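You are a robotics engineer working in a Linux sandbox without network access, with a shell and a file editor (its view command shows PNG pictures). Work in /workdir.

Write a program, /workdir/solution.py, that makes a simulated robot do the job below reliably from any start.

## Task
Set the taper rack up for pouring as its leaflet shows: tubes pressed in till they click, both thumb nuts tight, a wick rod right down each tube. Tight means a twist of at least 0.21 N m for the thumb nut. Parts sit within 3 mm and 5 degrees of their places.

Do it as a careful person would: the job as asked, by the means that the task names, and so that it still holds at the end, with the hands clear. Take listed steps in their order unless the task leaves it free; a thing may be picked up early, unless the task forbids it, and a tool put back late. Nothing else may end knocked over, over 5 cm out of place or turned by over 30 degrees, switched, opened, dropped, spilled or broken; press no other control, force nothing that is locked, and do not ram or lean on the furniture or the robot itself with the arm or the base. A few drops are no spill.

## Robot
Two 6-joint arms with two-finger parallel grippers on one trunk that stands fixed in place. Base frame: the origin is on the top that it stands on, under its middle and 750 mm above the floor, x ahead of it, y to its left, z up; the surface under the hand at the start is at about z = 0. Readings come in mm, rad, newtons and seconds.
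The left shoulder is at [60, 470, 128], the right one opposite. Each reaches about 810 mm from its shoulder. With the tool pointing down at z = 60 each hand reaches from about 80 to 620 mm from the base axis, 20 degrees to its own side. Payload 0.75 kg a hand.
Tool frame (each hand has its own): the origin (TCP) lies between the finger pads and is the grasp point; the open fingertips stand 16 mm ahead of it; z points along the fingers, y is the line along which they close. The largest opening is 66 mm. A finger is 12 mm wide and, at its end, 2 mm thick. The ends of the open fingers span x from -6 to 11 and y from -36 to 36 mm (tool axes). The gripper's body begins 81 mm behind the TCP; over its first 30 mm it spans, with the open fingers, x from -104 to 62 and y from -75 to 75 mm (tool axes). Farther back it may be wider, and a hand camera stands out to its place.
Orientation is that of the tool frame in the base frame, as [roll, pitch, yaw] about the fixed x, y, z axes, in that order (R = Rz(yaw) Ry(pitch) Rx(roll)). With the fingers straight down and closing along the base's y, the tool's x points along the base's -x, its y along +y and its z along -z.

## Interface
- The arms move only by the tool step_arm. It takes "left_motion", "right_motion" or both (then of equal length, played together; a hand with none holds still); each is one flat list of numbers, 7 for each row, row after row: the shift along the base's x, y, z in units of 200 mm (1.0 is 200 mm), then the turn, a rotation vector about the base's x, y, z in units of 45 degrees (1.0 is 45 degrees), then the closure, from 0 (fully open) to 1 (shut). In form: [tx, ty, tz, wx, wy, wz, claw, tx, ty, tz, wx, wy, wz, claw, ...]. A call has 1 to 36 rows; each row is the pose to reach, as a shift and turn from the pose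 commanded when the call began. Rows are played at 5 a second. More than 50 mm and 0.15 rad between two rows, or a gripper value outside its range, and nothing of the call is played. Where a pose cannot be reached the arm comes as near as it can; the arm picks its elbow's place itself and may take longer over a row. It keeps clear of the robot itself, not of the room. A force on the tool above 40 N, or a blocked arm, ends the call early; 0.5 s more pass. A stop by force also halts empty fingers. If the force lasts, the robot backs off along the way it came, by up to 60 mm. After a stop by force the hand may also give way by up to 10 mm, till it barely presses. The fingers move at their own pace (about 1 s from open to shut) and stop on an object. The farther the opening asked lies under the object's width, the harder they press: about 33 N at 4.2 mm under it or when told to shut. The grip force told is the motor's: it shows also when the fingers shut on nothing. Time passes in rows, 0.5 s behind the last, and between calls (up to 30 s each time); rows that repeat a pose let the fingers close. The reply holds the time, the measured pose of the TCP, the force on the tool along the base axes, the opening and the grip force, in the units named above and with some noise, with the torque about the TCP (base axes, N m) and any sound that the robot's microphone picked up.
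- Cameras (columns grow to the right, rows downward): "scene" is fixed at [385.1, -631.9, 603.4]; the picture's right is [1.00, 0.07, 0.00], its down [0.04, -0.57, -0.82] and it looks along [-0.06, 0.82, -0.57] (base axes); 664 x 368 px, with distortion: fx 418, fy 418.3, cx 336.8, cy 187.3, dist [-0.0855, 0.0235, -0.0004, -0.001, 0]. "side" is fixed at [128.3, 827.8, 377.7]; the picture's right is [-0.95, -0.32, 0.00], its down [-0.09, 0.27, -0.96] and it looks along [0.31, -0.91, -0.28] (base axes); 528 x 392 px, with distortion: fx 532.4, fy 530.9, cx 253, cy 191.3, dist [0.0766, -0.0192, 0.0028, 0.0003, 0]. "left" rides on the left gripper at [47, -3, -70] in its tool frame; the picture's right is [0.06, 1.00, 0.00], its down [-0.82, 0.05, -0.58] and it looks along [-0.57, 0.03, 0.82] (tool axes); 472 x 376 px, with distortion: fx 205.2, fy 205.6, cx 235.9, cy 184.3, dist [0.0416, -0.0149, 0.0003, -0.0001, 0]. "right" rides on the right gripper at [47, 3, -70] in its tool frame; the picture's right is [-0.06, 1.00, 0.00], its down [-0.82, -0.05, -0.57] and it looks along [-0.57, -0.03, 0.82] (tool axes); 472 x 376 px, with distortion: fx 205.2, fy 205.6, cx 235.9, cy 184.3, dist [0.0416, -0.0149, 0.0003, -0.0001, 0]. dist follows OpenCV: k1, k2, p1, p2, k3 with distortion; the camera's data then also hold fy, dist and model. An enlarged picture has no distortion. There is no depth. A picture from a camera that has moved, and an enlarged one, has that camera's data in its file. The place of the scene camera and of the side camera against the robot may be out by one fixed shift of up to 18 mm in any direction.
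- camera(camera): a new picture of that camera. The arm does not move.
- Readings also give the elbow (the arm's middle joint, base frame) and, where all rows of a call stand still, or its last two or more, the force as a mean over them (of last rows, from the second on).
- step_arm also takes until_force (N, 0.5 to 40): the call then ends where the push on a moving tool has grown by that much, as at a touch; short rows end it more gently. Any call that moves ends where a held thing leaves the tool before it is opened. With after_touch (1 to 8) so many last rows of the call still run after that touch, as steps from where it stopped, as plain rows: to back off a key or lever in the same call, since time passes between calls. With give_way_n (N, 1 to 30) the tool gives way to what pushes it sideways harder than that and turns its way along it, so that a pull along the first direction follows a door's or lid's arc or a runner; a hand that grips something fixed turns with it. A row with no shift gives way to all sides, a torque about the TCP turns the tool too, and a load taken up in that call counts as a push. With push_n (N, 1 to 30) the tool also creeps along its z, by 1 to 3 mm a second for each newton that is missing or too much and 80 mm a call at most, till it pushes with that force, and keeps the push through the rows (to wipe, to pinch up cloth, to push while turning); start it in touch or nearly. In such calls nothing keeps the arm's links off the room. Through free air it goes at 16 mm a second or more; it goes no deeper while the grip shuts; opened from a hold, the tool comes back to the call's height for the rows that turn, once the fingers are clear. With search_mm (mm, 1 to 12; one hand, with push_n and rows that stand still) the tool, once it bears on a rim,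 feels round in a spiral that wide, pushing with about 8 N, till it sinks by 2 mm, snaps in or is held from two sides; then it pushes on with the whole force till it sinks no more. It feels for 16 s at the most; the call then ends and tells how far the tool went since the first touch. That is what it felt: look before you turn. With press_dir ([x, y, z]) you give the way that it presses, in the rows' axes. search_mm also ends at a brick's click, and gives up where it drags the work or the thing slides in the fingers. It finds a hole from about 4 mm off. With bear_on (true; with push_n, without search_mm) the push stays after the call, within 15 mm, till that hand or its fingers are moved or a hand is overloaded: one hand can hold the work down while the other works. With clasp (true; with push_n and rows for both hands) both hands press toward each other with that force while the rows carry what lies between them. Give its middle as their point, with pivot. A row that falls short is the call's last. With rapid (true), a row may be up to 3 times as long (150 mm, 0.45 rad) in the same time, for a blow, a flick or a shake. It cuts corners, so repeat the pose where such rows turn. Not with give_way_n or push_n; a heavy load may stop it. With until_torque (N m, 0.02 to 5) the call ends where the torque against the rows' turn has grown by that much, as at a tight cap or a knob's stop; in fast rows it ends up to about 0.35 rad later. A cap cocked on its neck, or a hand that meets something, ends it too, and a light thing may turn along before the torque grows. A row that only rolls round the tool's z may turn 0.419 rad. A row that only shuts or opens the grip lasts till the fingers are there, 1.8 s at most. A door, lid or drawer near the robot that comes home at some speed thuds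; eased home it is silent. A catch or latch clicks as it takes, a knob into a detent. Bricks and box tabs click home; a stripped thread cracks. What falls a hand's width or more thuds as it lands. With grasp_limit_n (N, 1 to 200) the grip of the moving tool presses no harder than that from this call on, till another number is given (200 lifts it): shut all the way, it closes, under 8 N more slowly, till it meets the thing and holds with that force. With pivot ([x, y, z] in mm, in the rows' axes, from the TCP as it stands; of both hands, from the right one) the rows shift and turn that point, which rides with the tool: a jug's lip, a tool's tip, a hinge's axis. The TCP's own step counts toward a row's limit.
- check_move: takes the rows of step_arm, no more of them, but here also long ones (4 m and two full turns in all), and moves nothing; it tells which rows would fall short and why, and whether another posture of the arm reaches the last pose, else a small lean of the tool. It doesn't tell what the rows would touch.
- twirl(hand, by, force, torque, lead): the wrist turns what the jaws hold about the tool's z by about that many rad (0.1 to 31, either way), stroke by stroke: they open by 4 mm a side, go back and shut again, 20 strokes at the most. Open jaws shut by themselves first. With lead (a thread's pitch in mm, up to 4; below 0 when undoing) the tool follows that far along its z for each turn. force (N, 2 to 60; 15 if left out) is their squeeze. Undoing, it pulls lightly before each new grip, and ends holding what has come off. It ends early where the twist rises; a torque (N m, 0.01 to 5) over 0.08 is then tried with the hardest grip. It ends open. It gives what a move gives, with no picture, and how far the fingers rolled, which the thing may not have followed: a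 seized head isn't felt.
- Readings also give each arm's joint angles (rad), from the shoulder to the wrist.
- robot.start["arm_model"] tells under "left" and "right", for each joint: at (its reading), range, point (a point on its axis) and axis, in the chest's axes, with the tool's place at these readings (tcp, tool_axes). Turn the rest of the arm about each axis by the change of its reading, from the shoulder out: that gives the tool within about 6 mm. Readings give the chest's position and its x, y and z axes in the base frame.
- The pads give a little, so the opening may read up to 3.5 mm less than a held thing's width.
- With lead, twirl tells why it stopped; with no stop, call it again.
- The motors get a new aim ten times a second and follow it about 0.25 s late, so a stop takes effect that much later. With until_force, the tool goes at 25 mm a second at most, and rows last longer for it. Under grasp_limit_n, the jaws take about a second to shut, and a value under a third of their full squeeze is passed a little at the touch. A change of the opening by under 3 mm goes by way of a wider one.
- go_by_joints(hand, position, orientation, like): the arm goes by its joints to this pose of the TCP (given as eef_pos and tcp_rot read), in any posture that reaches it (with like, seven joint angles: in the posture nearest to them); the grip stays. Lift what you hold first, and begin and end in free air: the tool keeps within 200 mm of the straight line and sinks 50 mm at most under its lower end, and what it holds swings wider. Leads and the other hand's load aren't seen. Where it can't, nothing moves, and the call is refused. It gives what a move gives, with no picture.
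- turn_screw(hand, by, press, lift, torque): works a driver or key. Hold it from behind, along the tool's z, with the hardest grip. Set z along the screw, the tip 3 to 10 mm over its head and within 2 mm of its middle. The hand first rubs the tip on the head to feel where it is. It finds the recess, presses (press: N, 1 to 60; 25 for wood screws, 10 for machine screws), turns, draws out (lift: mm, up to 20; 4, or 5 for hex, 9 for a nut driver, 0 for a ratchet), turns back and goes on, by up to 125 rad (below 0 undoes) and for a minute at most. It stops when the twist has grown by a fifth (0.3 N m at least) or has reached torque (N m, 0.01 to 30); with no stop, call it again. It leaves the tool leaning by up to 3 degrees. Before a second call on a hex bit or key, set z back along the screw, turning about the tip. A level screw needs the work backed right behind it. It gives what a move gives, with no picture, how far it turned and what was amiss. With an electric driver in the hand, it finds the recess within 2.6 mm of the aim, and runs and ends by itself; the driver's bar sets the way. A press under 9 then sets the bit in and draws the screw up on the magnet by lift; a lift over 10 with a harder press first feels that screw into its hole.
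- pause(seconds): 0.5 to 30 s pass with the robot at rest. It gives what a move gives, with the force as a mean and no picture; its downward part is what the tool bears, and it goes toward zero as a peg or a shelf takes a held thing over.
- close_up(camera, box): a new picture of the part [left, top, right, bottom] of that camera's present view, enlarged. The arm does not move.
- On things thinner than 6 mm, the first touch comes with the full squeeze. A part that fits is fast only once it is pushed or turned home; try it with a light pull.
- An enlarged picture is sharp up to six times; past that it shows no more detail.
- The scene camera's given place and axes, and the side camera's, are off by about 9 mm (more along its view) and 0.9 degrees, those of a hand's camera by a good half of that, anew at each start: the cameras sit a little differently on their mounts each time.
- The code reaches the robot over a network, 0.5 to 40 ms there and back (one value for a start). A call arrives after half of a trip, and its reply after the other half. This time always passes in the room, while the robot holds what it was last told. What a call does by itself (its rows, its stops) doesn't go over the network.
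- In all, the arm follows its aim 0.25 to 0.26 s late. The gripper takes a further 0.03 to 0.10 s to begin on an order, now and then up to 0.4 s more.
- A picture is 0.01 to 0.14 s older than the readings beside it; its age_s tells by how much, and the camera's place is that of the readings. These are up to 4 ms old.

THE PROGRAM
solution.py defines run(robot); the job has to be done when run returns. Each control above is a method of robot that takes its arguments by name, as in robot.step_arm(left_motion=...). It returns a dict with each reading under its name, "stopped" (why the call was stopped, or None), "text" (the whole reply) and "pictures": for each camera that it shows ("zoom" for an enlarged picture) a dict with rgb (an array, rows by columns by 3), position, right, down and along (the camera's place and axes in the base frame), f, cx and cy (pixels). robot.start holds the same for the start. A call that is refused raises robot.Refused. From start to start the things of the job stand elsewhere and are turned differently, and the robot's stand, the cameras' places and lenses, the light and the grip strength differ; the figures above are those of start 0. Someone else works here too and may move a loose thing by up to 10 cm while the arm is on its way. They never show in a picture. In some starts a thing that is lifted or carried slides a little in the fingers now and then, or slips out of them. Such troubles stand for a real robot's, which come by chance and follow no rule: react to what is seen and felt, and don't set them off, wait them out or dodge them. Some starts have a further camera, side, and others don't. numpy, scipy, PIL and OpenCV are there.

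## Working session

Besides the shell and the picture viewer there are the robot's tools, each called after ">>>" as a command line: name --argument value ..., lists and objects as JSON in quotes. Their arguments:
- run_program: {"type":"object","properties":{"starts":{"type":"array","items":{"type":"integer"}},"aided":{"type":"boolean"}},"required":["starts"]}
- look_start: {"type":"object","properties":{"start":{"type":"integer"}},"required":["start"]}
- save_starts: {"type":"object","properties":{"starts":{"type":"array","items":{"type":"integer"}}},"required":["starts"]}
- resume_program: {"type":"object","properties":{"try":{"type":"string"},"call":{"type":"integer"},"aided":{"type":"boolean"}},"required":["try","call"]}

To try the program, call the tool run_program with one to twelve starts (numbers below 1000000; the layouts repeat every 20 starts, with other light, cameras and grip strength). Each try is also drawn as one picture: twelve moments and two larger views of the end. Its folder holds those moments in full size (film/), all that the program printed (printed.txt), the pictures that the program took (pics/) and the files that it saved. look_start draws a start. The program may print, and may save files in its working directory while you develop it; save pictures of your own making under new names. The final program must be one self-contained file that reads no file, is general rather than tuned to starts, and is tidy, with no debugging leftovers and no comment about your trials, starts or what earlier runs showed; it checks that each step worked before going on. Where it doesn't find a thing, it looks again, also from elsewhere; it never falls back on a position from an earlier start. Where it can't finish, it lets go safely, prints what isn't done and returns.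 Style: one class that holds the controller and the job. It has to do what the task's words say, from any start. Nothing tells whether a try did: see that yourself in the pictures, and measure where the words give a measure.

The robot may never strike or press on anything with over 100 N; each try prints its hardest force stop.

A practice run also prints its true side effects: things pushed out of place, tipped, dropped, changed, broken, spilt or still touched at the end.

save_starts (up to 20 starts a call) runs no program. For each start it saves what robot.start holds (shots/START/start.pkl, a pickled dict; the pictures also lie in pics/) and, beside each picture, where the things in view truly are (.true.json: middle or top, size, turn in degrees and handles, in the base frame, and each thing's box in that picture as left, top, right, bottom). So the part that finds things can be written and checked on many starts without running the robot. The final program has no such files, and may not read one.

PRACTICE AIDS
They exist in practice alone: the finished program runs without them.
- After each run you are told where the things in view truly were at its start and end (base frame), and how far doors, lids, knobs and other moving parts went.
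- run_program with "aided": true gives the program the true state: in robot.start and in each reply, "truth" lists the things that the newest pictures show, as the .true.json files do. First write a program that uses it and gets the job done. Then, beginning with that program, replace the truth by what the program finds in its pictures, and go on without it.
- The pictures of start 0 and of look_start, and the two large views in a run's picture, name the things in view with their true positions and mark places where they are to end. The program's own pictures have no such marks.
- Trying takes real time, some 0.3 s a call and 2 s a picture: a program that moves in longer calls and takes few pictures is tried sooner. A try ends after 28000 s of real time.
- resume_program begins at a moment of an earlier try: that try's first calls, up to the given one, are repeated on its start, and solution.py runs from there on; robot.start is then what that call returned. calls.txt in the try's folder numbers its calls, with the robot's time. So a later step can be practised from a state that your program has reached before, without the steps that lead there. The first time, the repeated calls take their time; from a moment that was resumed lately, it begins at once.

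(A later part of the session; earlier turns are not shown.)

```bash
cd /workdir && cat runs/029_start52/out.txt | grep -v "TRUE\|  spot" | sed -n '/set_nut/,$p' | grep -v "over stud\|stroke 5.6" | cut -c1-170 | head -190
```

```text
#106 t205 ===== set_nut
#109 t209 locate left nut True 0.72 [125.56 149.16   0.74] moved [-0.02 -0.01  0.76  0.6  -0.34 -0.19]
#114 t217   settle 2 [-0.17 -0.74 -2.09] stretch 351 tilt 0
#116 t220   grasp miss [ 0.17 -0.39  0.42  2.36 -0.1   2.14] held [ 0.84 -0.19 22.37]
#117 t223   lift 45 [ 0.2   0.16  0.02 -1.03  0.98 44.43] gap 26.8 grip 22.0 F [ 1.   0.5 -2.9]
#122 t230 locate left rack True 0.71 [378.16  80.97 102.69] moved [ 0.41 -0.03  0.11 -0.31  3.29  0.43]
#123 t230   load 0.67 [ 0.06 -0.21  0.    0.21  0.02  0.06] tip [ 0.82  0.02 22.31] lean -0.1
#128 t242   settle 4 [-0.02 -0.27 -0.67] stretch 460 tilt 1
#129 t246    step_arm STOP stopped in row 14 (left hand): until_force HEARD None
#129 t246   sink (14, 6, 0.8) [-0.31  1.38 -8.08] F [-1.3  1.5 -0.6] latched 0
#131 t249    stroke 3.7 roll -160 [103.0, 84.0] F [-3.8  4.6 -0.6] M [ 0.04 -0.07  0.04] gap 26.8
#166 t321    step_arm STOP stopped in row 7 (left hand): the torque grew by the amount asked HEARD None
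#168 t324   lift 45 [-0.57 -0.64  0.45  0.79 -1.39 50.28] gap 44.2 grip 0.1 F [ 0.2 -1.3 -2.2]
#172 t326 locate left rack True 0.66 [378.17  81.32 102.66] moved [ 0.39 -0.06 -0.06  0.31  1.12  0.07]
seat nut 115 [ 0.9  0.4 -3.1]
#178 t337   settle 3 [-0.65 -0.28 -0.98] stretch 450 tilt 0
#180 t340    stroke 0.8 roll 11 [103.0, -97.0] F [-2.  -0.3  1.6] M [-0.01 -0.12  0.21] gap 27.2
#182 t343   lift 45 [-0.24 -0.18 -0.7  -0.85 -2.58 47.97] gap 44.0 grip 0.1 F [ 1.1 -0.2 -2. ]
#186 t347 locate left rack True 0.67 [377.91  81.45 102.68] moved [ 0.2  -0.11 -0.01  0.39  0.83  0.14]
seat nut 115 [ 0.9  0.2 -3.1]
#191 t354   settle 2 [0.35 0.07 2.11] stretch 450 tilt 0
#193 t358    stroke 0.8 roll 10 [103.0, -98.0] F [-0.8 -0.2  1.8] M [ 0.05 -0.04  0.23] gap 27.3
#195 t361   lift 45 [ 0.26 -0.17 -0.06  1.94 -0.51 47.52] gap 44.0 grip 0.0 F [ 0.1  0.2 -1.9]
#199 t364 locate left rack True 0.68 [377.75  81.57 102.77] moved [0.26 0.   0.05 0.   1.01 0.48]
seat nut 115 [ 0.9  0.2 -3.2]
#204 t373   settle 2 [-0.18 -0.09 -0.38] stretch 449 tilt 0
#206 t376    stroke 0.8 roll 11 [103.0, -98.0] F [-0.3 -1.4  2.8] M [0.07 0.06 0.2 ] gap 26.8
#208 t379   lift 45 [-0.14 -0.24 -0.69  1.25 -1.21 48.75] gap 44.2 grip 0.2 F [ 0.2 -0.7 -2.1]
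#212 t383 locate left rack True 0.67 [377.43  81.54 102.78] moved [ 0.18 -0.06 -0.01  0.11  0.92  0.16]
seat nut 115 [ 0.9  0.2 -3.2]
#218 t393   settle 3 [ 0.49 -0.14  1.93] stretch 449 tilt 0
#220 t396    stroke 0.8 roll 11 [103.0, -98.0] F [-1.   0.   1.6] M [0.   0.02 0.2 ] gap 27.1
#222 t399   lift 45 [-0.09 -0.27 -0.57  0.46 -0.22 48.25] gap 43.8 grip 0.0 F [ 0.8 -0.4 -2.2]
#226 t403 locate left rack True 0.68 [377.48  81.63 102.86] moved [ 0.21 -0.03  0.06  0.06  0.57  0.44]
seat nut 115 [ 0.9  0.2 -3.2]
#232 t413   settle 3 [ 0.61 -0.08  0.74] stretch 449 tilt 0
#234 t416    stroke 0.8 roll 11 [103.0, -98.0] F [-1.7  1.   0.4] M [-0.03 -0.1   0.26] gap 26.9
#236 t419   lift 45 [-0.24 -0.4  -0.01 -0.25  0.17 48.14] gap 43.9 grip 0.0 F [ 1.5 -0.3 -3.4]
#240 t422 locate left rack True 0.69 [377.73  81.82 102.86] moved [ 0.24 -0.05 -0.02  0.19  0.48  0.31]
seat nut 115 [ 1.   0.3 -3.1]
#248 t437   settle 5 [ 0.68 -0.25  0.06] stretch 449 tilt 0
#250 t440    step_arm STOP stopped in row 4 (left hand): the torque grew by the amount asked HEARD None
#250 t440    stroke 0.8 roll 15 [103.0, -99.0] F [0.7 0.9 0.3] M [-0.03 -0.05  0.01] gap 26.6
#252 t443   lift 45 [-0.48 -0.58 -0.06  1.07 -1.33 51.56] gap 43.5 grip 0.0 F [-0.3  0.9 -1.8]
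twist 0.26 None
#256 t446 locate left rack True 0.67 [377.63  81.68 102.82] moved [ 0.12 -0.03 -0.07 -0.06  0.54  0.09]
seat nut 115 [ 1.   0.3 -3.1]
#262 t458   settle 3 [ 0.35 -0.63  0.69] stretch 449 tilt 0
  > undo roll 57.3 Mz -0.19 gap 27.0 grip 22.1 z 124.7 [(-98.0, 114.0)] [103.0]  
  > undo roll 61.7 Mz -0.17 gap 27.4 grip 21.9 z 124.5 [(-98.0, 114.0)] [103.0]  
  > undo roll 66.1 Mz -0.09 gap 27.3 grip 22.0 z 124.2 [(-98.0, 114.0)] [103.0]  
  > undo roll 70.3 Mz -0.13 gap 27.0 grip 22.6 z 123.8 [(-98.0, 114.0)] [103.0]  
  > undo roll 74.7 Mz -0.03 gap 26.4 grip 22.0 z 123.6 [(-98.0, 114.0)] [103.0]  
  > undo roll 78.1 Mz -0.11 gap 26.3 grip 22.3 z 123.4 [(-98.0, 114.0)] [103.0]  
  > undo roll 81.1 Mz -0.24 gap 26.1 grip 22.2 z 123.3 [(-98.0, 114.0)] [103.0]  
  > undo roll 85.1 Mz -0.25 gap 26.1 grip 22.5 z 123.3 [(-95.0, 114.0)] [103.0]  
  > undo roll 89.8 Mz -0.17 gap 26.1 grip 21.8 z 123.4 [(-90.0, 114.0)] [103.0]  
  > undo roll 93.7 Mz -0.19 gap 26.1 grip 21.3 z 123.4 [(-86.0, 114.0)] [103.0]  
  > undo roll 98.3 Mz -0.11 gap 26.1 grip 22.3 z 123.1 [(-82.0, 114.0)] [103.0]  
  > undo roll 102.2 Mz -0.12 gap 26.1 grip 21.8 z 123.1 [(-78.0, 114.0)] [103.0]  
  > redo roll 99.8 Mz -0.04 gap 26.5 grip 21.8 z 123.1 [(-78.0, 114.0)] [103.0]  
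  > redo roll 95.4 Mz 0.03 gap 26.5 grip 21.7 z 123.2 [(-81.0, 114.0)] [103.0]  
  > redo roll 91.9 Mz 0.07 gap 26.5 grip 21.8 z 123.1 [(-84.0, 114.0)] [103.0]  
  > redo roll 88.0 Mz 0.12 gap 26.5 grip 22.2 z 123.2 [(-88.0, 114.0)] [103.0]  
  > redo roll 84.2 Mz 0.17 gap 26.5 grip 22.2 z 123.3 [(-92.0, 114.0)] [103.0]  
  > redo roll 80.4 Mz 0.2 gap 26.6 grip 22.2 z 123.2 [(-94.0, 114.0)] [103.0]  
  > redo roll 76.7 Mz 0.23 gap 26.6 grip 22.3 z 123.1 [(-96.0, 114.0)] [103.0]  
  > redo roll 72.8 Mz 0.22 gap 26.8 grip 21.8 z 123.4 [(-96.0, 114.0)] [103.0]  
  > redo roll 68.5 Mz 0.25 gap 26.9 grip 22.0 z 123.4 [(-97.0, 114.0)] [103.0]  
  > redo roll 64.4 Mz 0.24 gap 27.1 grip 21.8 z 123.1 [(-97.0, 114.0)] [103.0]  
  > redo roll 59.5 Mz 0.12 gap 26.4 grip 21.8 z 123.5 [(-97.0, 114.0)] [103.0]  
  > redo roll 56.0 Mz 0.17 gap 26.1 grip 22.2 z 123.7 [(-97.0, 114.0)] [103.0]  
  > redo roll 52.6 Mz 0.25 gap 26.0 grip 21.8 z 123.7 [(-97.0, 115.0)] [103.0]  
  > redo roll 48.9 Mz 0.3 gap 26.0 grip 21.9 z 124.0 [(-98.0, 115.0)] [103.0]  
  > redo roll 43.6 Mz 0.07 gap 24.9 grip 21.9 z 124.4 [(-98.0, 115.0)] [103.0]  
  > redo roll 39.8 Mz 0.09 gap 24.0 grip 21.5 z 124.6 [(-98.0, 115.0)] [103.0]  
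  > redo roll 36.9 Mz 0.31 gap 23.5 grip 21.5 z 124.8 [(-98.0, 116.0)] [103.0]  
  > redo roll 33.0 Mz 0.28 gap 23.3 grip 21.7 z 124.9 [(-98.0, 116.0)] [103.0]  
  > redo roll 28.0 Mz 0.08 gap 21.1 grip 21.4 z 125.3 [(-98.0, 116.0)] [103.0]  
  > redo roll 24.5 Mz 0.22 gap 19.8 grip 22.2 z 125.7 [(-98.0, 116.0)] [103.0]  
  > redo roll 20.5 Mz 0.18 gap 18.9 grip 21.8 z 125.9 [(-98.0, 116.0)] [104.0]  
  > redo roll 15.1 Mz 0.07 gap 10.5 grip 5.1 z 126.5 [(-97.0, 116.0)] [105.0]  
#298 t511    step_arm STOP stopped in row 2 (left hand): the held thing left the tool HEARD None
  > redo roll 15.1 Mz -0.01 gap 0.0 grip 17.1 z 125.7 [(-95.0, 114.0)] [106.0] stopped in row 2 (left hand): the held thing left the tool;  
  > redo roll 11.4 Mz 0.05 gap 0.0 grip 17.3 z 125.8 [(-95.0, 114.0)] [106.0]  
  > redo roll 7.4 Mz 0.0 gap 0.0 grip 16.9 z 125.8 [(-95.0, 114.0)] [106.0]  
  > redo roll 3.5 Mz 0.04 gap 0.0 grip 16.8 z 125.9 [(-95.0, 114.0)] [106.0]  
#303 t519   lift 45 [-0.43 -0.38  0.23  0.29 -1.54 51.47] gap 43.6 grip 0.1 F [-0.3 -0.3 -1.9]
seat nut 115 None
Trying again: the nut does not sit on the trough.
#306 t521 ===== set_nut
#310 t525 locate left rack False 0.65 [377.63  81.68 102.82] moved [-0.33  0.07  2.97 10.86  5.34  0.12]
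#313 t528 locate left rack True 0.72 [372.66  89.74 105.58] moved [ 0.02 -0.1   3.17  9.52  3.33 -0.12]
Trying again: the rack was not where it had been seen.
#314 t531 ===== set_nut
#318 t534 locate left rack True 0.69 [369.67  91.15 106.05] moved [ 0.24 -0.07  0.08  3.18  4.37 -0.12]
seat nut 115 [ 1.   0.5 -3.1]
#329 t555   settle 8 [-0.69 -0.22 -0.84] stretch 433 tilt 0
#331 t558    step_arm STOP stopped in row 3 (left hand): the torque grew by the amount asked HEARD None
#331 t558    stroke 3.8 roll 46 [106.0, -95.0] F [-0.3 -1.5  0.2] M [ 0.04  0.01 -0.01] gap 27.4
#333 t561   lift 45 [-0.42 -0.55  0.06  0.49 -1.04 50.88] gap 44.5 grip 0.0 F [ 0.8 -0.6 -3.2]
#337 t563 locate left rack True 0.67 [369.43  91.56 106.13] moved [0.22 0.01 0.07 0.37 0.85 0.22]
seat nut 115 [ 1.   0.4 -3.3]
#344 t576   settle 4 [-0.61  0.16 -0.17] stretch 434 tilt 0
#346 t579    stroke 0.8 roll 14 [106.0, -95.0] F [-2.   1.2  0.3] M [-0.06 -0.1   0.24] gap 27.0
#348 t582   lift 45 [-0.5  -0.44 -0.34  0.8  -1.15 49.46] gap 44.1 grip 0.1 F [ 0.8  0.  -3.2]
#352 t586 locate left rack True 0.67 [369.26  91.53 106.13] moved [ 0.2  -0.02 -0.03 -0.04  0.84  0.09]
seat nut 115 [ 1.   0.3 -3.4]
#356 t592   settle 1 [-0.52 -0.14 -0.1 ] stretch 434 tilt 0
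#358 t595    stroke 0.8 roll 14 [106.0, -95.0] F [ 0.5 -1.1  2.8] M [ 0.06 -0.04  0.25] gap 27.1
#360 t599   lift 45 [ 0.14  0.17  0.01 -0.3   0.15 46.54] gap 44.2 grip 0.0 F [ 0.1 -0.7 -2.2]
#364 t602 locate left rack True 0.67 [369.05  91.63 106.11] moved [ 0.12 -0.04 -0.05  0.25  0.6  -0.03]
seat nut 115 [ 1.   0.2 -3.5]
#370 t612   settle 3 [-0.4  -0.16 -1.62] stretch 434 tilt 0
#372 t616    stroke 0.8 roll 15 [106.0, -99.0] F [-1.2 -1.   2.3] M [0.09 0.1  0.23] gap 26.4
#374 t619   lift 45 [-0.22 -0.21  0.01  1.3   0.15 48.77] gap 43.7 grip 0.0 F [ 0.4 -0.7 -1.3]
#378 t622 locate left rack True 0.67 [369.1   91.68 106.16] moved [ 0.11  0.04  0.03 -0.15  0.32  0.27]
seat nut 115 [ 1.   0.2 -3.5]
#386 t637   settle 5 [ 0.53  0.29 -0.74] stretch 434 tilt 0
#388 t640    stroke 0.8 roll 15 [106.0, -99.0] F [-2.3  0.4  0.1] M [-0.06 -0.13  0.28] gap 26.6
#390 t643   lift 45 [-0.03 -0.32  0.12  0.99  0.34 46.17] gap 43.6 grip 0.0 F [ 0.5 -0.8 -3.1]
#394 t647 locate left rack True 0.67 [369.1   91.66 106.18] moved [ 0.06  0.01  0.02 -0.08  0.22  0.17]
seat nut 115 [ 1.   0.2 -3.5]
#403 t664   settle 6 [-0.6  -0.39 -1.02] stretch 434 tilt 0
#405 t667    stroke 0.8 roll 15 [106.0, -100.0] F [-1.8  0.5  1.6] M [-0.02 -0.03  0.26] gap 26.8
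#407 t670   lift 45 [-0.12 -0.27  0.06  1.11 -0.86 47.48] gap 43.4 grip 0.1 F [ 0.6 -1.6 -2.3]
#411 t674 locate left rack True 0.66 [369.25  91.7  106.1 ] moved [ 0.08 -0.   -0.1  -0.03  0.11  0.07]
seat nut 115 [ 1.   0.3 -3.4]
#417 t685   settle 3 [-0.47  0.33 -1.65] stretch 434 tilt 0
#419 t688    stroke 0.8 roll 15 [106.0, -100.0] F [-0.2  0.   3.2] M [0.09 0.11 0.26] gap 26.6
#421 t691   lift 45 [-0.1  -0.34  0.12  1.21 -0.76 46.87] gap 43.6 grip 0.2 F [ 1.  -0.7 -1.4]
#425 t694 locate left rack True 0.67 [369.37  91.56 106.22] moved [ 0.08 -0.02  0.12 -0.15  0.16 -0.02]
seat nut 115 [ 1.   0.3 -3.5]
#431 t704   settle 3 [-0.18  0.24 -0.99] stretch 434 tilt 0
#433 t707    stroke 0.8 roll 15 [106.0, -100.0] F [-2.2  1.5  1.3] M [-0.08 -0.12  0.24] gap 26.4
#435 t711   lift 45 [-0.28 -0.3  -0.39  1.32 -1.66 48.45] gap 43.7 grip 0.1 F [ 1.7 -0.3 -2.1]
#439 t714 locate left rack True 0.67 [369.34  91.82 106.21] moved [ 0.08  0.   -0.01  0.24  0.22  0.18]
seat nut 115 [ 1.   0.2 -3.4]
#443 t720   settle 1 [-0.24 -0.5  -1.16] stretch 434 tilt 0
#445 t723    step_arm STOP stopped in row 3 (left hand): the torque grew by the amount asked HEARD None
#445 t723    stroke 0.8 roll 42 [106.0, -100.0] F [ 0.   0.5 -0.1] M [-0.09 -0.04  0.  ] gap 27.1
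#447 t726   lift 45 [-0.38 -0.4  -0.16  1.51 -1.17 50.61] gap 43.7 grip 0.1 F [ 0.2 -1.2 -3. ]
twist 0.23 None
#451 t729 locate left rack True 0.67 [369.13  91.89 106.21] moved [ 0.11 -0.02 -0.02  0.15  0.56  0.15]
seat nut 115 [ 1.   0.2 -3.4]
#455 t735   settle 1 [-0.38  0.4   0.23] stretch 434 tilt 0
  > undo roll 62.0 Mz -0.1 gap 27.0 grip 21.9 z 124.4 [(-100.0, 114.0)] [106.0]  
  > undo roll 66.2 Mz -0.14 gap 26.9 grip 22.5 z 124.2 [(-100.0, 114.0)] [106.0]  
  > undo roll 70.7 Mz -0.04 gap 26.9 grip 21.5 z 124.0 [(-100.0, 114.0)] [106.0]  
  > undo roll 74.5 Mz -0.07 gap 26.6 grip 22.2 z 124.0 [(-100.0, 114.0)] [106.0]  
  > undo roll 77.6 Mz -0.2 gap 26.5 grip 22.0 z 123.9 [(-99.0, 114.0)] [106.0]  
  > undo roll 81.0 Mz -0.27 gap 26.9 grip 21.7 z 123.8 [(-99.0, 114.0)] [106.0]  
  > undo roll 85.3 Mz -0.23 gap 27.0 grip 22.0 z 123.9 [(-99.0, 114.0)] [106.0]  
  > undo roll 89.6 Mz -0.19 gap 27.2 grip 21.2 z 123.6 [(-99.0, 114.0)] [106.0]  
  > undo roll 94.1 Mz -0.14 gap 27.3 grip 22.2 z 123.4 [(-98.0, 114.0)] [106.0]  
  > undo roll 98.2 Mz -0.08 gap 27.2 grip 22.3 z 122.9 [(-98.0, 114.0)] [106.0]  
  > undo roll 102.7 Mz -0.08 gap 26.8 grip 22.2 z 122.9 [(-98.0, 114.0)] [106.0]  
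  > undo roll 106.3 Mz -0.04 gap 26.6 grip 21.7 z 122.9 [(-98.0, 114.0)] [106.0]  
  > redo roll 105.2 Mz 0.26 gap 26.6 grip 21.6 z 122.9 [(-98.0, 114.0)] [106.0]  
  > redo roll 101.0 Mz 0.22 gap 27.1 grip 22.2 z 122.7 [(-99.0, 114.0)] [106.0]  
  > redo roll 96.8 Mz 0.16 gap 27.2 grip 22.8 z 122.7 [(-99.0, 114.0)] [106.0]  
  > redo roll 92.3 Mz 0.14 gap 27.3 grip 22.0 z 122.6 [(-99.0, 114.0)] [106.0]  
  > redo roll 87.4 Mz 0.09 gap 26.9 grip 22.1 z 122.6 [(-99.0, 114.0)] [106.0]  
  > redo roll 83.6 Mz 0.02 gap 26.7 grip 21.7 z 122.5 [(-99.0, 114.0)] [106.0]  
  > redo roll 80.1 Mz 0.07 gap 26.3 grip 22.2 z 122.4 [(-99.0, 114.0)] [106.0]  
  > redo roll 76.5 Mz 0.22 gap 26.3 grip 22.2 z 122.3 [(-99.0, 114.0)] [106.0]  
  > redo roll 72.9 Mz 0.27 gap 26.7 grip 22.6 z 122.2 [(-99.0, 114.0)] [106.0]  
  > redo roll 68.7 Mz 0.24 gap 27.0 grip 22.0 z 122.2 [(-99.0, 114.0)] [106.0]  
  > redo roll 64.5 Mz 0.17 gap 27.1 grip 22.2 z 122.3 [(-99.0, 114.0)] [106.0]  
  > redo roll 60.4 Mz 0.12 gap 27.1 grip 21.8 z 122.3 [(-99.0, 114.0)] [106.0]  
  > redo roll 56.2 Mz 0.07 gap 27.0 grip 21.5 z 122.3 [(-99.0, 114.0)] [106.0]  
  > redo roll 51.5 Mz -0.01 gap 26.4 grip 21.8 z 122.0 [(-99.0, 114.0)] [106.0]  
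  > redo roll 48.4 Mz 0.16 gap 26.6 grip 22.1 z 122.0 [(-99.0, 114.0)] [106.0]  
  > redo roll 45.3 Mz 0.27 gap 26.5 grip 22.2 z 122.0 [(-99.0, 114.0)] [106.0]  
  > redo roll 41.1 Mz 0.24 gap 26.7 grip 21.8 z 121.9 [(-100.0, 114.0)] [106.0]  
  > redo roll 36.7 Mz 0.18 gap 27.0 grip 22.3 z 121.9 [(-100.0, 114.0)] [106.0]  
  > redo roll 32.2 Mz 0.14 gap 27.1 grip 22.6 z 122.2 [(-100.0, 114.0)] [106.0]  
  > redo roll 28.1 Mz 0.11 gap 27.0 grip 22.3 z 122.1 [(-100.0, 114.0)] [106.0]  
  > redo roll 23.7 Mz 0.07 gap 26.6 grip 22.6 z 122.1 [(-100.0, 114.0)] [106.0]  
  > redo roll 19.9 Mz 0.08 gap 26.7 grip 21.5 z 122.1 [(-100.0, 114.0)] [106.0]  
  > redo roll 16.8 Mz 0.21 gap 26.7 grip 22.2 z 122.1 [(-100.0, 114.0)] [106.0]  
  > redo roll 13.3 Mz 0.28 gap 26.6 grip 22.7 z 122.1 [(-100.0, 114.0)] [106.0]  
  > redo roll 8.8 Mz 0.25 gap 26.8 grip 21.8 z 122.0 [(-100.0, 114.0)] [106.0]  
  > redo roll 4.4 Mz 0.16 gap 26.9 grip 22.5 z 121.7 [(-100.0, 114.0)] [106.0]  
#496 t797   lift 45 [-0.14 -0.03 -0.04  1.42 -1.46 48.16] gap 43.9 grip 0.1 F [ 0.9 -0.4 -2.4]
seat nut 115 [ 0.6  0.1 -0.2]
#498 t797 ===== set_nut
#502 t803 locate right nut True 0.81 [ 179.5  -109.53    0.57] moved [ 0.02 -0.02 -0.08 -0.23  0.59 -0.11]
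#507 t812   settle 2 [-0.5   0.16  0.38] stretch 401 tilt 0
#509 t815   grasp miss [-0.41  0.18 -0.32 -1.16 -0.25 -1.95] held [-1.03 -0.07 18.13]
```

```bash
cd /workdir && cat runs/029_start18/out.txt | grep -v "TRUE\|  spot" | sed -n '/set_nut/,$p' | grep -v "over stud\|stroke 5.6" | cut -c1-150 | head -190
```

```text
#82 t159 ===== set_nut
#85 t162 locate left nut True 0.71 [206.67 220.27  -1.37] moved [-0.01 -0.02 -2.05  0.48  0.19 -0.26]
#90 t170   settle 1 [ 0.18 -0.14  0.81] stretch 317 tilt 0
#92 t174   grasp miss [-0.19 -0.13 -0.12  2.3  -1.33 -1.53] held [ 0.89 -0.05 19.19]
#93 t176   lift 45 [ 0.24  0.13 -0.48 -0.41  1.78 45.55] gap 26.5 grip 22.7 F [ 0.4  0.3 -3.4]
#98 t183 locate left rack True 0.75 [319.59 109.49  86.46] moved [-0.17 -0.02 -0.17 -0.4  -0.53  0.76]
#99 t183   load 0.70 [-0.32  0.01 -0.    0.13 -0.54 -0.01] tip [ 0.35  0.06 19.21] lean 0.1
#105 t199   settle 5 [ 0.49 -0.12 -0.43] stretch 421 tilt 0
#106 t203    step_arm STOP stopped in row 18 (left hand): until_force HEARD None
#106 t203   sink (14, 6, 0.8) [ 1.07  0.41 -8.7 ] F [ 0.5 -1.6 -3.1] latched 0
#108 t206    stroke 3.5 roll -160 [-94.0, 84.0] F [ 3.2 -3.2  0.1] M [-0.04  0.1   0.05] gap 26.7
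#143 t278    step_arm STOP stopped in row 7 (left hand): the torque grew by the amount asked HEARD None
#145 t282   lift 45 [-0.55 -0.59 -0.09  0.51 -0.45 48.97] gap 43.7 grip 0.2 F [ 0.1  0.8 -3.1]
#149 t284 locate left rack True 0.71 [319.98 109.61  86.47] moved [ 0.08 -0.1   0.03  0.34 -0.43  0.15]
seat nut 115 [ 0.1 -0.3 -3.5]
#156 t297   settle 4 [-0.42 -0.    0.87] stretch 415 tilt 0
#158 t300    stroke 0.8 roll -9 [-94.0, -157.0] F [ 1.1 -2.2  6.8] M [0.04 0.07 0.06] gap 26.6
#160 t303   lift 45 [ 0.19 -0.07 -0.33  0.11  1.01 46.48] gap 43.4 grip 0.1 F [-0.5 -0.3 -2. ]
#164 t307 locate left rack True 0.71 [320.25 109.68  86.56] moved [ 0.07 -0.07  0.09  0.22 -0.22  0.21]
seat nut 115 [ 0.1 -0.1 -3.4]
#172 t322   settle 5 [-0.54 -0.57 -0.02] stretch 415 tilt 0
#174 t325    stroke 0.8 roll -9 [-94.0, -157.0] F [ 0.4 -1.   4.2] M [-0.01  0.11  0.06] gap 26.6
#176 t329   lift 45 [ 0.16 -0.1  -0.21 -1.38  1.49 46.55] gap 43.4 grip 0.0 F [-0.1 -0.8 -2.8]
#180 t332 locate left rack True 0.75 [320.   109.45  86.61] moved [ 0.16 -0.02  0.04 -0.31  0.63  0.55]
seat nut 115 [ 0.2 -0.1 -3.7]
#185 t341   settle 2 [-0.28  0.37  0.02] stretch 415 tilt 0
#187 t344    step_arm STOP stopped in row 3 (left hand): the torque grew by the amount asked HEARD None
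#187 t344    stroke 0.8 roll 12 [-94.0, -158.0] F [-1.6  1.8 -0.5] M [-0.03 -0.01 -0.02] gap 26.3
#189 t347   lift 45 [-0.42 -0.39 -0.15 -0.27 -0.9  49.21] gap 43.5 grip 0.0 F [ 0.4 -0.6 -1.9]
twist 0.32 None
#193 t350 locate left rack True 0.72 [320.07 109.49  86.64] moved [ 0.13 -0.01  0.01  0.01  0.24  0.38]
seat nut 115 [ 0.2 -0.2 -3.5]
#200 t362   settle 4 [ 0.32  0.15 -1.17] stretch 415 tilt 0
  > undo roll 40.0 Mz -0.06 gap 26.8 grip 22.9 z 123.2 [(-158.0, 114.0)] [-94.0]  
  > undo roll 44.2 Mz -0.01 gap 26.7 grip 22.9 z 123.1 [(-158.0, 114.0)] [-94.0]  
  > undo roll 47.1 Mz -0.15 gap 26.7 grip 23.1 z 123.0 [(-158.0, 114.0)] [-94.0]  
  > undo roll 50.6 Mz -0.26 gap 26.7 grip 23.4 z 122.8 [(-157.0, 114.0)] [-94.0]  
  > undo roll 55.3 Mz -0.22 gap 26.7 grip 22.6 z 122.7 [(-153.0, 114.0)] [-94.0]  
  > undo roll 59.3 Mz -0.16 gap 26.7 grip 22.6 z 122.7 [(-149.0, 114.0)] [-94.0]  
  > undo roll 63.6 Mz -0.11 gap 26.7 grip 22.9 z 122.7 [(-145.0, 114.0)] [-94.0]  
  > undo roll 67.5 Mz -0.12 gap 26.7 grip 22.7 z 122.7 [(-141.0, 114.0)] [-94.0]  
  > undo roll 71.8 Mz -0.07 gap 26.7 grip 22.4 z 122.7 [(-136.0, 114.0)] [-94.0]  
  > undo roll 75.9 Mz -0.07 gap 26.7 grip 22.8 z 122.7 [(-132.0, 114.0)] [-94.0]  
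  > undo roll 80.1 Mz -0.08 gap 26.7 grip 22.3 z 122.9 [(-128.0, 114.0)] [-94.0]  
  > undo roll 84.3 Mz -0.01 gap 26.7 grip 23.2 z 122.9 [(-124.0, 114.0)] [-94.0]  
  > redo roll 80.9 Mz 0.03 gap 26.6 grip 23.0 z 122.9 [(-127.0, 114.0)] [-94.0]  
  > redo roll 76.7 Mz 0.02 gap 26.6 grip 22.9 z 122.9 [(-131.0, 114.0)] [-94.0]  
  > redo roll 72.5 Mz 0.05 gap 26.6 grip 22.9 z 122.9 [(-135.0, 114.0)] [-94.0]  
  > redo roll 69.0 Mz 0.05 gap 26.6 grip 23.1 z 122.8 [(-138.0, 114.0)] [-94.0]  
  > redo roll 65.2 Mz 0.09 gap 26.6 grip 23.3 z 122.7 [(-141.0, 114.0)] [-94.0]  
  > redo roll 61.4 Mz 0.16 gap 26.6 grip 22.8 z 122.7 [(-144.0, 114.0)] [-94.0]  
  > redo roll 57.4 Mz 0.13 gap 26.6 grip 23.0 z 122.7 [(-148.0, 114.0)] [-94.0]  
  > redo roll 53.8 Mz 0.19 gap 26.6 grip 23.2 z 122.6 [(-151.0, 114.0)] [-94.0]  
  > redo roll 50.3 Mz 0.2 gap 26.6 grip 22.9 z 122.6 [(-153.0, 114.0)] [-94.0]  
  > redo roll 46.3 Mz 0.27 gap 26.8 grip 23.1 z 122.6 [(-155.0, 114.0)] [-94.0]  
  > redo roll 42.2 Mz 0.28 gap 26.8 grip 23.2 z 122.5 [(-156.0, 114.0)] [-94.0]  
  > redo roll 38.3 Mz 0.2 gap 27.1 grip 22.4 z 122.5 [(-156.0, 114.0)] [-94.0]  
  > redo roll 33.5 Mz 0.18 gap 26.8 grip 22.8 z 122.4 [(-156.0, 114.0)] [-94.0]  
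  > redo roll 29.5 Mz 0.13 gap 27.3 grip 23.4 z 122.4 [(-156.0, 114.0)] [-94.0]  
  > redo roll 25.0 Mz 0.07 gap 26.9 grip 23.0 z 122.5 [(-156.0, 114.0)] [-94.0]  
  > redo roll 21.2 Mz 0.03 gap 26.6 grip 22.9 z 122.4 [(-156.0, 114.0)] [-94.0]  
  > redo roll 17.9 Mz 0.18 gap 26.6 grip 23.0 z 122.3 [(-156.0, 114.0)] [-94.0]  
  > redo roll 14.7 Mz 0.31 gap 26.6 grip 22.8 z 122.3 [(-157.0, 114.0)] [-94.0]  
  > redo roll 10.6 Mz 0.23 gap 26.7 grip 23.4 z 122.2 [(-157.0, 114.0)] [-94.0]  
  > redo roll 6.0 Mz 0.17 gap 27.0 grip 22.9 z 122.2 [(-157.0, 114.0)] [-94.0]  
  > redo roll 1.8 Mz 0.21 gap 27.0 grip 23.4 z 122.0 [(-158.0, 114.0)] [-94.0]  
  > redo roll -2.6 Mz 0.12 gap 26.8 grip 23.3 z 122.0 [(-158.0, 114.0)] [-94.0]  
  > redo roll -7.5 Mz -0.02 gap 26.5 grip 23.2 z 121.9 [(-158.0, 114.0)] [-94.0]  
  > redo roll -10.7 Mz 0.09 gap 26.6 grip 22.9 z 121.9 [(-158.0, 114.0)] [-94.0]  
  > redo roll -13.8 Mz 0.23 gap 26.6 grip 23.1 z 121.9 [(-158.0, 114.0)] [-94.0]  
  > redo roll -17.5 Mz 0.29 gap 26.9 grip 23.3 z 121.8 [(-158.0, 114.0)] [-94.0]  
#241 t426   lift 45 [-0.23 -0.07 -0.09  0.27  0.98 46.86] gap 43.9 grip 0.0 F [-0.2 -0.4 -3.1]
seat nut 115 [ 0.2 -0.5 -0.9]
#243 t426 ===== set_nut
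#247 t433 locate right nut True 0.74 [236.13  31.07   0.34] moved [-0.01 -0.05 -0.07  2.22 -1.01  0.39]
#255 t449   settle 4 [ 0.74 -0.14  0.03] stretch 458 tilt 30
#257 t453   grasp miss [-0.34  0.15 -0.46 -0.42 -1.06 -0.98] held [ 9.42  0.06 16.18]
#258 t455   lift 45 [ 0.36  0.01  0.13 -1.46  2.09 47.59] gap 26.9 grip 22.8 F [ 0.8  1.5 -3.4]
#258 t455   set_down right [200.03 -50.43  18.75] [-0.01  0.5  -0.86]
#264 t474   settle 3 [ 0.89 -0.03 -0.09] stretch 358 tilt 30
#265 t477    step_arm STOP stopped in row 13 (right hand): until_force HEARD None
#265 t477   sink (28, 5) [  0.48   1.79 -14.7 ] F [-0.4  1.7  2.6] latched 0
#267 t480   lift 45 [ 0.64 -0.1   0.58 -3.53  2.09 50.35] gap 42.4 grip 0.1 F [ 0.6  0.6 -3.7]
#267 t480   down at [201.38 -48.57   0.23] [-0.   -0.01  1.  ]
#271 t484 locate right nut True 0.76 [202.36 -48.69   0.  ] moved [ 0.04 -0.01  0.    1.15 -0.01 -0.04]
#277 t495   settle 2 [0.12 0.18 0.58] stretch 463 tilt 0
#279 t498   grasp miss [-0.39  0.28 -0.18 -0.92  2.43 -1.21] held [ 1.36 -0.11 18.62]
#280 t500   lift 45 [-0.02 -0.01  0.07 -0.15 -0.16 46.93] gap 27.1 grip 23.1 F [ 0.4  0.4 -3.5]
#285 t508 locate right rack True 0.76 [319.99 110.72  86.76] moved [ 0.24  0.25  0.26 -0.24  1.92  0.58]
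#286 t508   load 0.68 [-0.25 -0.17  0.   -0.07  0.29  0.15] tip [ 1.07 -0.04 18.47] lean -0.0
#289 t517   settle 2 [-0.17  0.2  -0.14] stretch 571 tilt 0
#290 t519    step_arm STOP stopped in row 9 (right hand): until_force HEARD None
#290 t519   sink (14, 6, 0.8) [ 0.19 -0.31 -7.61] F [-0.4 -2.1 -2.8] latched 0
#292 t522    stroke 1.7 roll 160 [-94.0, -28.0] F [ 0.6 -0.8 -1.1] M [0.04 0.   0.  ] gap 26.9
#322 t584    step_arm STOP stopped in row 6 (right hand): the held thing left the tool HEARD None
#324 t588   lift 45 [ 0.5  -0.14 -0.25  0.46  0.45 52.66] gap 44.7 grip 0.1 F [-4.  -7.1 -2.5]
#328 t595 locate right rack True 0.74 [317.49 104.23  85.21] moved [-0.01  0.23 -1.61 -8.33  2.18  0.04]
seat nut -115 [-0.1 -0.5 -0.7]
#333 t604   settle 2 [ 0.36 -0.34 -1.48] stretch 559 tilt 0
#335 t606    stroke 0.8 roll 108 [-95.0, -102.0] F [-2.2 -4.   4.3] M [ 0.12 -0.13  0.05] gap 27.0
#337 t610   lift 45 [ 0.37 -0.28 -0.7   1.37  2.06 46.34] gap 44.0 grip 0.1 F [-3.8 -5.6 -1.3]
#341 t614 locate right rack True 0.73 [317.18 103.76  85.22] moved [ 0.11  0.19 -0.04 -1.35  0.69 -0.06]
seat nut -115 [ 0.  -0.5 -1.1]
#349 t628   settle 5 [-0.06 -0.14 -0.53] stretch 559 tilt 0
#351 t631    stroke 0.8 roll 109 [-95.0, -147.0] F [-1.  -2.5  8.7] M [ 0.02 -0.03  0.03] gap 27.2
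#353 t635   lift 45 [ 0.44 -0.3  -0.75  1.68  2.29 46.54] gap 44.4 grip 0.1 F [-2.8 -6.3 -2.3]
#357 t639 locate right rack True 0.73 [317.34 103.62  85.26] moved [-0.01  0.14 -0.01 -0.7  -0.26  0.02]
seat nut -115 [-0.2 -0.4 -1.1]
#367 t659   settle 7 [ 0.56 -0.26  1.73] stretch 559 tilt 0
#369 t661    stroke 0.8 roll 110 [-95.0, 170.0] F [-0.2 -1.3  7.5] M [-0.07  0.02  0.  ] gap 26.9
#371 t665   lift 45 [ 0.44 -0.14 -0.    0.67  2.6  44.54] gap 43.5 grip 0.1 F [-3.5 -6.4 -2.4]
#375 t669 locate right rack True 0.72 [317.33 103.82  85.32] moved [ 0.04  0.13  0.03 -0.32  0.18  0.13]
seat nut -115 [ 0.1 -0.4 -1.7]
#383 t684   settle 5 [-0.16 -0.14  0.48] stretch 559 tilt 0
#385 t687    stroke 0.8 roll 109 [-95.0, 126.0] F [-2.2 -4.5  4. ] M [ 0.11 -0.04  0.04] gap 27.0
#387 t691   lift 45 [ 0.36 -0.21 -0.46 -1.12  2.41 47.14] gap 44.1 grip 0.1 F [-3.1 -6.4 -2.6]
#391 t694 locate right rack True 0.73 [317.34 103.95  85.29] moved [ 0.    0.15 -0.06 -0.38 -0.04 -0.37]
seat nut -115 [-0.  -0.5 -1.7]
#398 t708   settle 4 [ 0.43 -0.57 -2.01] stretch 559 tilt 0
#400 t710    stroke 0.8 roll 109 [-95.0, 84.0] F [-3.3 -6.  -1.3] M [ 0.25 -0.1   0.08] gap 26.2
#402 t714   lift 45 [ 0.71 -0.43 -0.86  1.09  1.49 47.66] gap 44.7 grip 0.1 F [-3.6 -6.4 -2.4]
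#406 t718 locate right rack True 0.72 [317.48 103.87  85.29] moved [ 0.04  0.06 -0.01 -0.31 -0.03  0.07]
seat nut -115 [-0.  -0.5 -1.9]
#411 t727   settle 2 [ 0.07  0.11 -2.1 ] stretch 559 tilt 0
#413 t729    stroke 0.8 roll 110 [-95.0, 38.0] F [-2.5 -4.5  3. ] M [ 0.05 -0.06  0.06] gap 27.3
#415 t733   lift 45 [ 0.32 -0.18 -0.34  1.3   1.72 46.93] gap 44.2 grip 0.0 F [-3.5 -6.5 -2.3]
#419 t737 locate right rack True 0.73 [317.57 104.04  85.33] moved [ 0.03  0.1   0.02 -0.19 -0.   -0.18]
seat nut -115 [-0.1 -0.6 -2. ]
#427 t752   settle 5 [-0.62  0.04  0.67] stretch 559 tilt 0
#429 t754    stroke 0.8 roll 109 [-95.0, -7.0] F [-2.7 -5.4  4.3] M [ 0.13 -0.05  0.05] gap 26.5
#431 t758   lift 45 [ 0.28 -0.13 -0.28  1.09  1.5  43.14] gap 44.3 grip 0.0 F [-2.3 -5.6 -2. ]
#435 t761 locate right rack True 0.72 [317.38 104.01  85.39] moved [-0.06  0.1   0.05 -0.41  0.   -0.03]
seat nut -115 [-0.6 -0.2 -1.9]
#442 t774   settle 4 [-0.77  0.08 -1.49] stretch 560 tilt 0
#444 t777    stroke 0.8 roll 110 [-95.0, -52.0] F [-1.5 -2.3  7.7] M [0.02 0.04 0.05] gap 27.3
#446 t781   lift 45 [ 0.36 -0.21 -0.06 -0.41  2.13 46.95] gap 44.0 grip 0.0 F [-3.2 -5.6 -1.2]
Trying again: the nut does not get tight.
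#447 t783 ===== set_nut
#451 t786 locate right rack True 0.74 [317.33 103.86  85.37] moved [-0.04  0.01 -0.03 -0.23 -0.1   0.4 ]
seat nut -115 [ 0.2 -0.5 -2.5]
#460 t804   settle 6 [-0.4  -0.05 -0.95] stretch 558 tilt 0
#462 t807    stroke 1.7 roll 160 [-95.0, -144.0] F [1.7 1.5 0.5] M [ 0.07 -0.01  0.04] gap 26.6
#467 t818    step_arm STOP stopped in row 14 (right hand): the torque grew by the amount asked HEARD None
#469 t821   lift 45 [ 0.28 -0.23 -0.11  0.81 -0.57 50.15] gap 44.0 grip 0.1 F [-3.1 -6.1 -1.1]
#473 t825 locate right rack True 0.72 [316.89 102.95  85.01] moved [ 0.02  0.03 -0.37 -1.17  0.47 -0.02]
seat nut -115 [ 0.1 -0.5 -3.6]
#481 t841   settle 5 [ 0.45 -0.47  1.92] stretch 558 tilt 0
#483 t844    stroke 0.8 roll 109 [-96.0, -49.0] F [0.6 2.4 6. ] M [-0.1   0.09  0.15] gap 26.8
#485 t848   lift 45 [ 0.17 -0.16 -0.97 -0.49  1.13 47.63] gap 43.9 grip 0.0 F [-3.3 -5.4 -2.4]
#489 t852 locate right rack True 0.71 [317.09 102.88  84.98] moved [-0.    0.1  -0.05 -0.4  -0.27 -0.08]
seat nut -115 [ 0.  -0.5 -3.4]
#498 t869   settle 6 [ 0.51  0.17 -0.37] stretch 558 tilt 0
#500 t872    stroke 0.8 roll 109 [-96.0, -49.0] F [-1.4 -4.7  0.1] M [-0.13  0.    0.15] gap 27.4
#502 t876   lift 45 [ 0.77 -0.23 -1.14  0.09  3.31 45.85] gap 44.0 grip 0.2 F [-3.1 -5.5 -1.3]
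#506 t880 locate right rack True 0.69 [316.91 102.74  85.03] moved [ 0.01  0.13  0.05 -0.64  0.22 -0.12]
seat nut -115 [ 0.2 -0.5 -3.5]
#514 t895   settle 5 [-0.12  0.49 -0.6 ] stretch 557 tilt 0
#516 t898    step_arm STOP stopped in row 4 (right hand): the torque grew by the amount asked HEARD None
#516 t898    stroke 0.8 roll 98 [-96.0, -49.0] F [ 1.1  0.  -0.8] M [-0.11  0.07 -0.06] gap 26.5
#518 t902   lift 45 [ 0.72 -0.46  0.23  0.42  2.13 51.86] gap 44.5 grip 0.2 F [-2.  -5.7 -2.2]
twist 0.32 None
#522 t904 locate right rack True 0.71 [316.92 102.64  85.  ] moved [ 0.06  0.1  -0.04 -0.45  0.17 -0.01]
seat nut -115 [ 0.  -0.5 -3.5]
#527 t913   settle 2 [-0.45 -0.25  0.93] stretch 557 tilt 0
  > undo roll 62.3 Mz -0.2 gap 26.6 grip 22.9 z 127.4 [(-49.0, 114.0)] [-96.0]  
  > undo roll 58.3 Mz -0.22 gap 26.6 grip 22.7 z 127.4 [(-46.0, 114.0)] [-96.0]  
  > undo roll 53.9 Mz -0.16 gap 26.6 grip 23.0 z 127.4 [(-42.0, 114.0)] [-96.0]  
  > undo roll 49.3 Mz -0.09 gap 26.6 grip 23.0 z 127.4 [(-37.0, 114.0)] [-96.0]  
  > undo roll 45.3 Mz -0.08 gap 26.6 grip 23.2 z 127.4 [(-33.0, 114.0)] [-96.0]  
  > undo roll 41.1 Mz -0.01 gap 26.6 grip 22.5 z 127.4 [(-29.0, 114.0)] [-96.0]  
  > undo roll 37.1 Mz -0.05 gap 26.6 grip 23.2 z 127.5 [(-25.0, 114.0)] [-96.0]  
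  > undo roll 33.3 Mz -0.05 gap 26.6 grip 23.2 z 127.5 [(-21.0, 114.0)] [-96.0]  
  > undo roll 28.8 Mz -0.04 gap 26.6 grip 23.3 z 127.5 [(-17.0, 114.0)] [-96.0]  
  > undo roll 24.9 Mz -0.04 gap 26.6 grip 22.9 z 127.5 [(-13.0, 114.0)] [-96.0]  
  > undo roll 21.1 Mz -0.06 gap 26.6 grip 23.2 z 127.5 [(-9.0, 114.0)] [-96.0]  
  > undo roll 17.1 Mz -0.03 gap 26.6 grip 22.9 z 127.5 [(-5.0, 114.0)] [-96.0]  
  > redo roll 20.1 Mz 0.05 gap 26.6 grip 22.8 z 127.5 [(-8.0, 114.0)] [-96.0]  
  > redo roll 24.0 Mz 0.04 gap 26.6 grip 23.2 z 127.4 [(-12.0, 114.0)] [-96.0]  
  > redo roll 27.9 Mz 0.06 gap 26.6 grip 22.9 z 127.4 [(-15.0, 114.0)] [-96.0]  
  > redo roll 32.0 Mz 0.01 gap 26.6 grip 22.9 z 127.4 [(-20.0, 114.0)] [-96.0]  
  > redo roll 35.8 Mz 0.06 gap 26.6 grip 22.4 z 127.4 [(-23.0, 114.0)] [-96.0]  
  > redo roll 39.9 Mz 0.05 gap 26.6 grip 22.8 z 127.3 [(-27.0, 114.0)] [-96.0]  
  > redo roll 43.8 Mz 0.09 gap 26.6 grip 22.8 z 127.3 [(-31.0, 114.0)] [-96.0]  
  > redo roll 47.8 Mz 0.07 gap 26.6 grip 23.1 z 127.3 [(-35.0, 114.0)] [-96.0]  
  > redo roll 51.5 Mz 0.12 gap 26.6 grip 23.1 z 127.2 [(-38.0, 114.0)] [-96.0]  
  > redo roll 55.3 Mz 0.17 gap 26.6 grip 22.9 z 127.2 [(-41.0, 114.0)] [-96.0]  
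  > redo roll 59.0 Mz 0.25 gap 26.6 grip 23.4 z 127.2 [(-44.0, 114.0)] [-96.0]  
  > redo roll 62.4 Mz 0.26 gap 26.6 grip 23.3 z 127.2 [(-47.0, 114.0)] [-96.0]  
  > redo roll 66.2 Mz 0.33 gap 26.3 grip 23.1 z 127.1 [(-49.0, 114.0)] [-96.0]  
  > redo roll 70.7 Mz 0.26 gap 26.8 grip 23.4 z 127.2 [(-49.0, 114.0)] [-96.0]  
```

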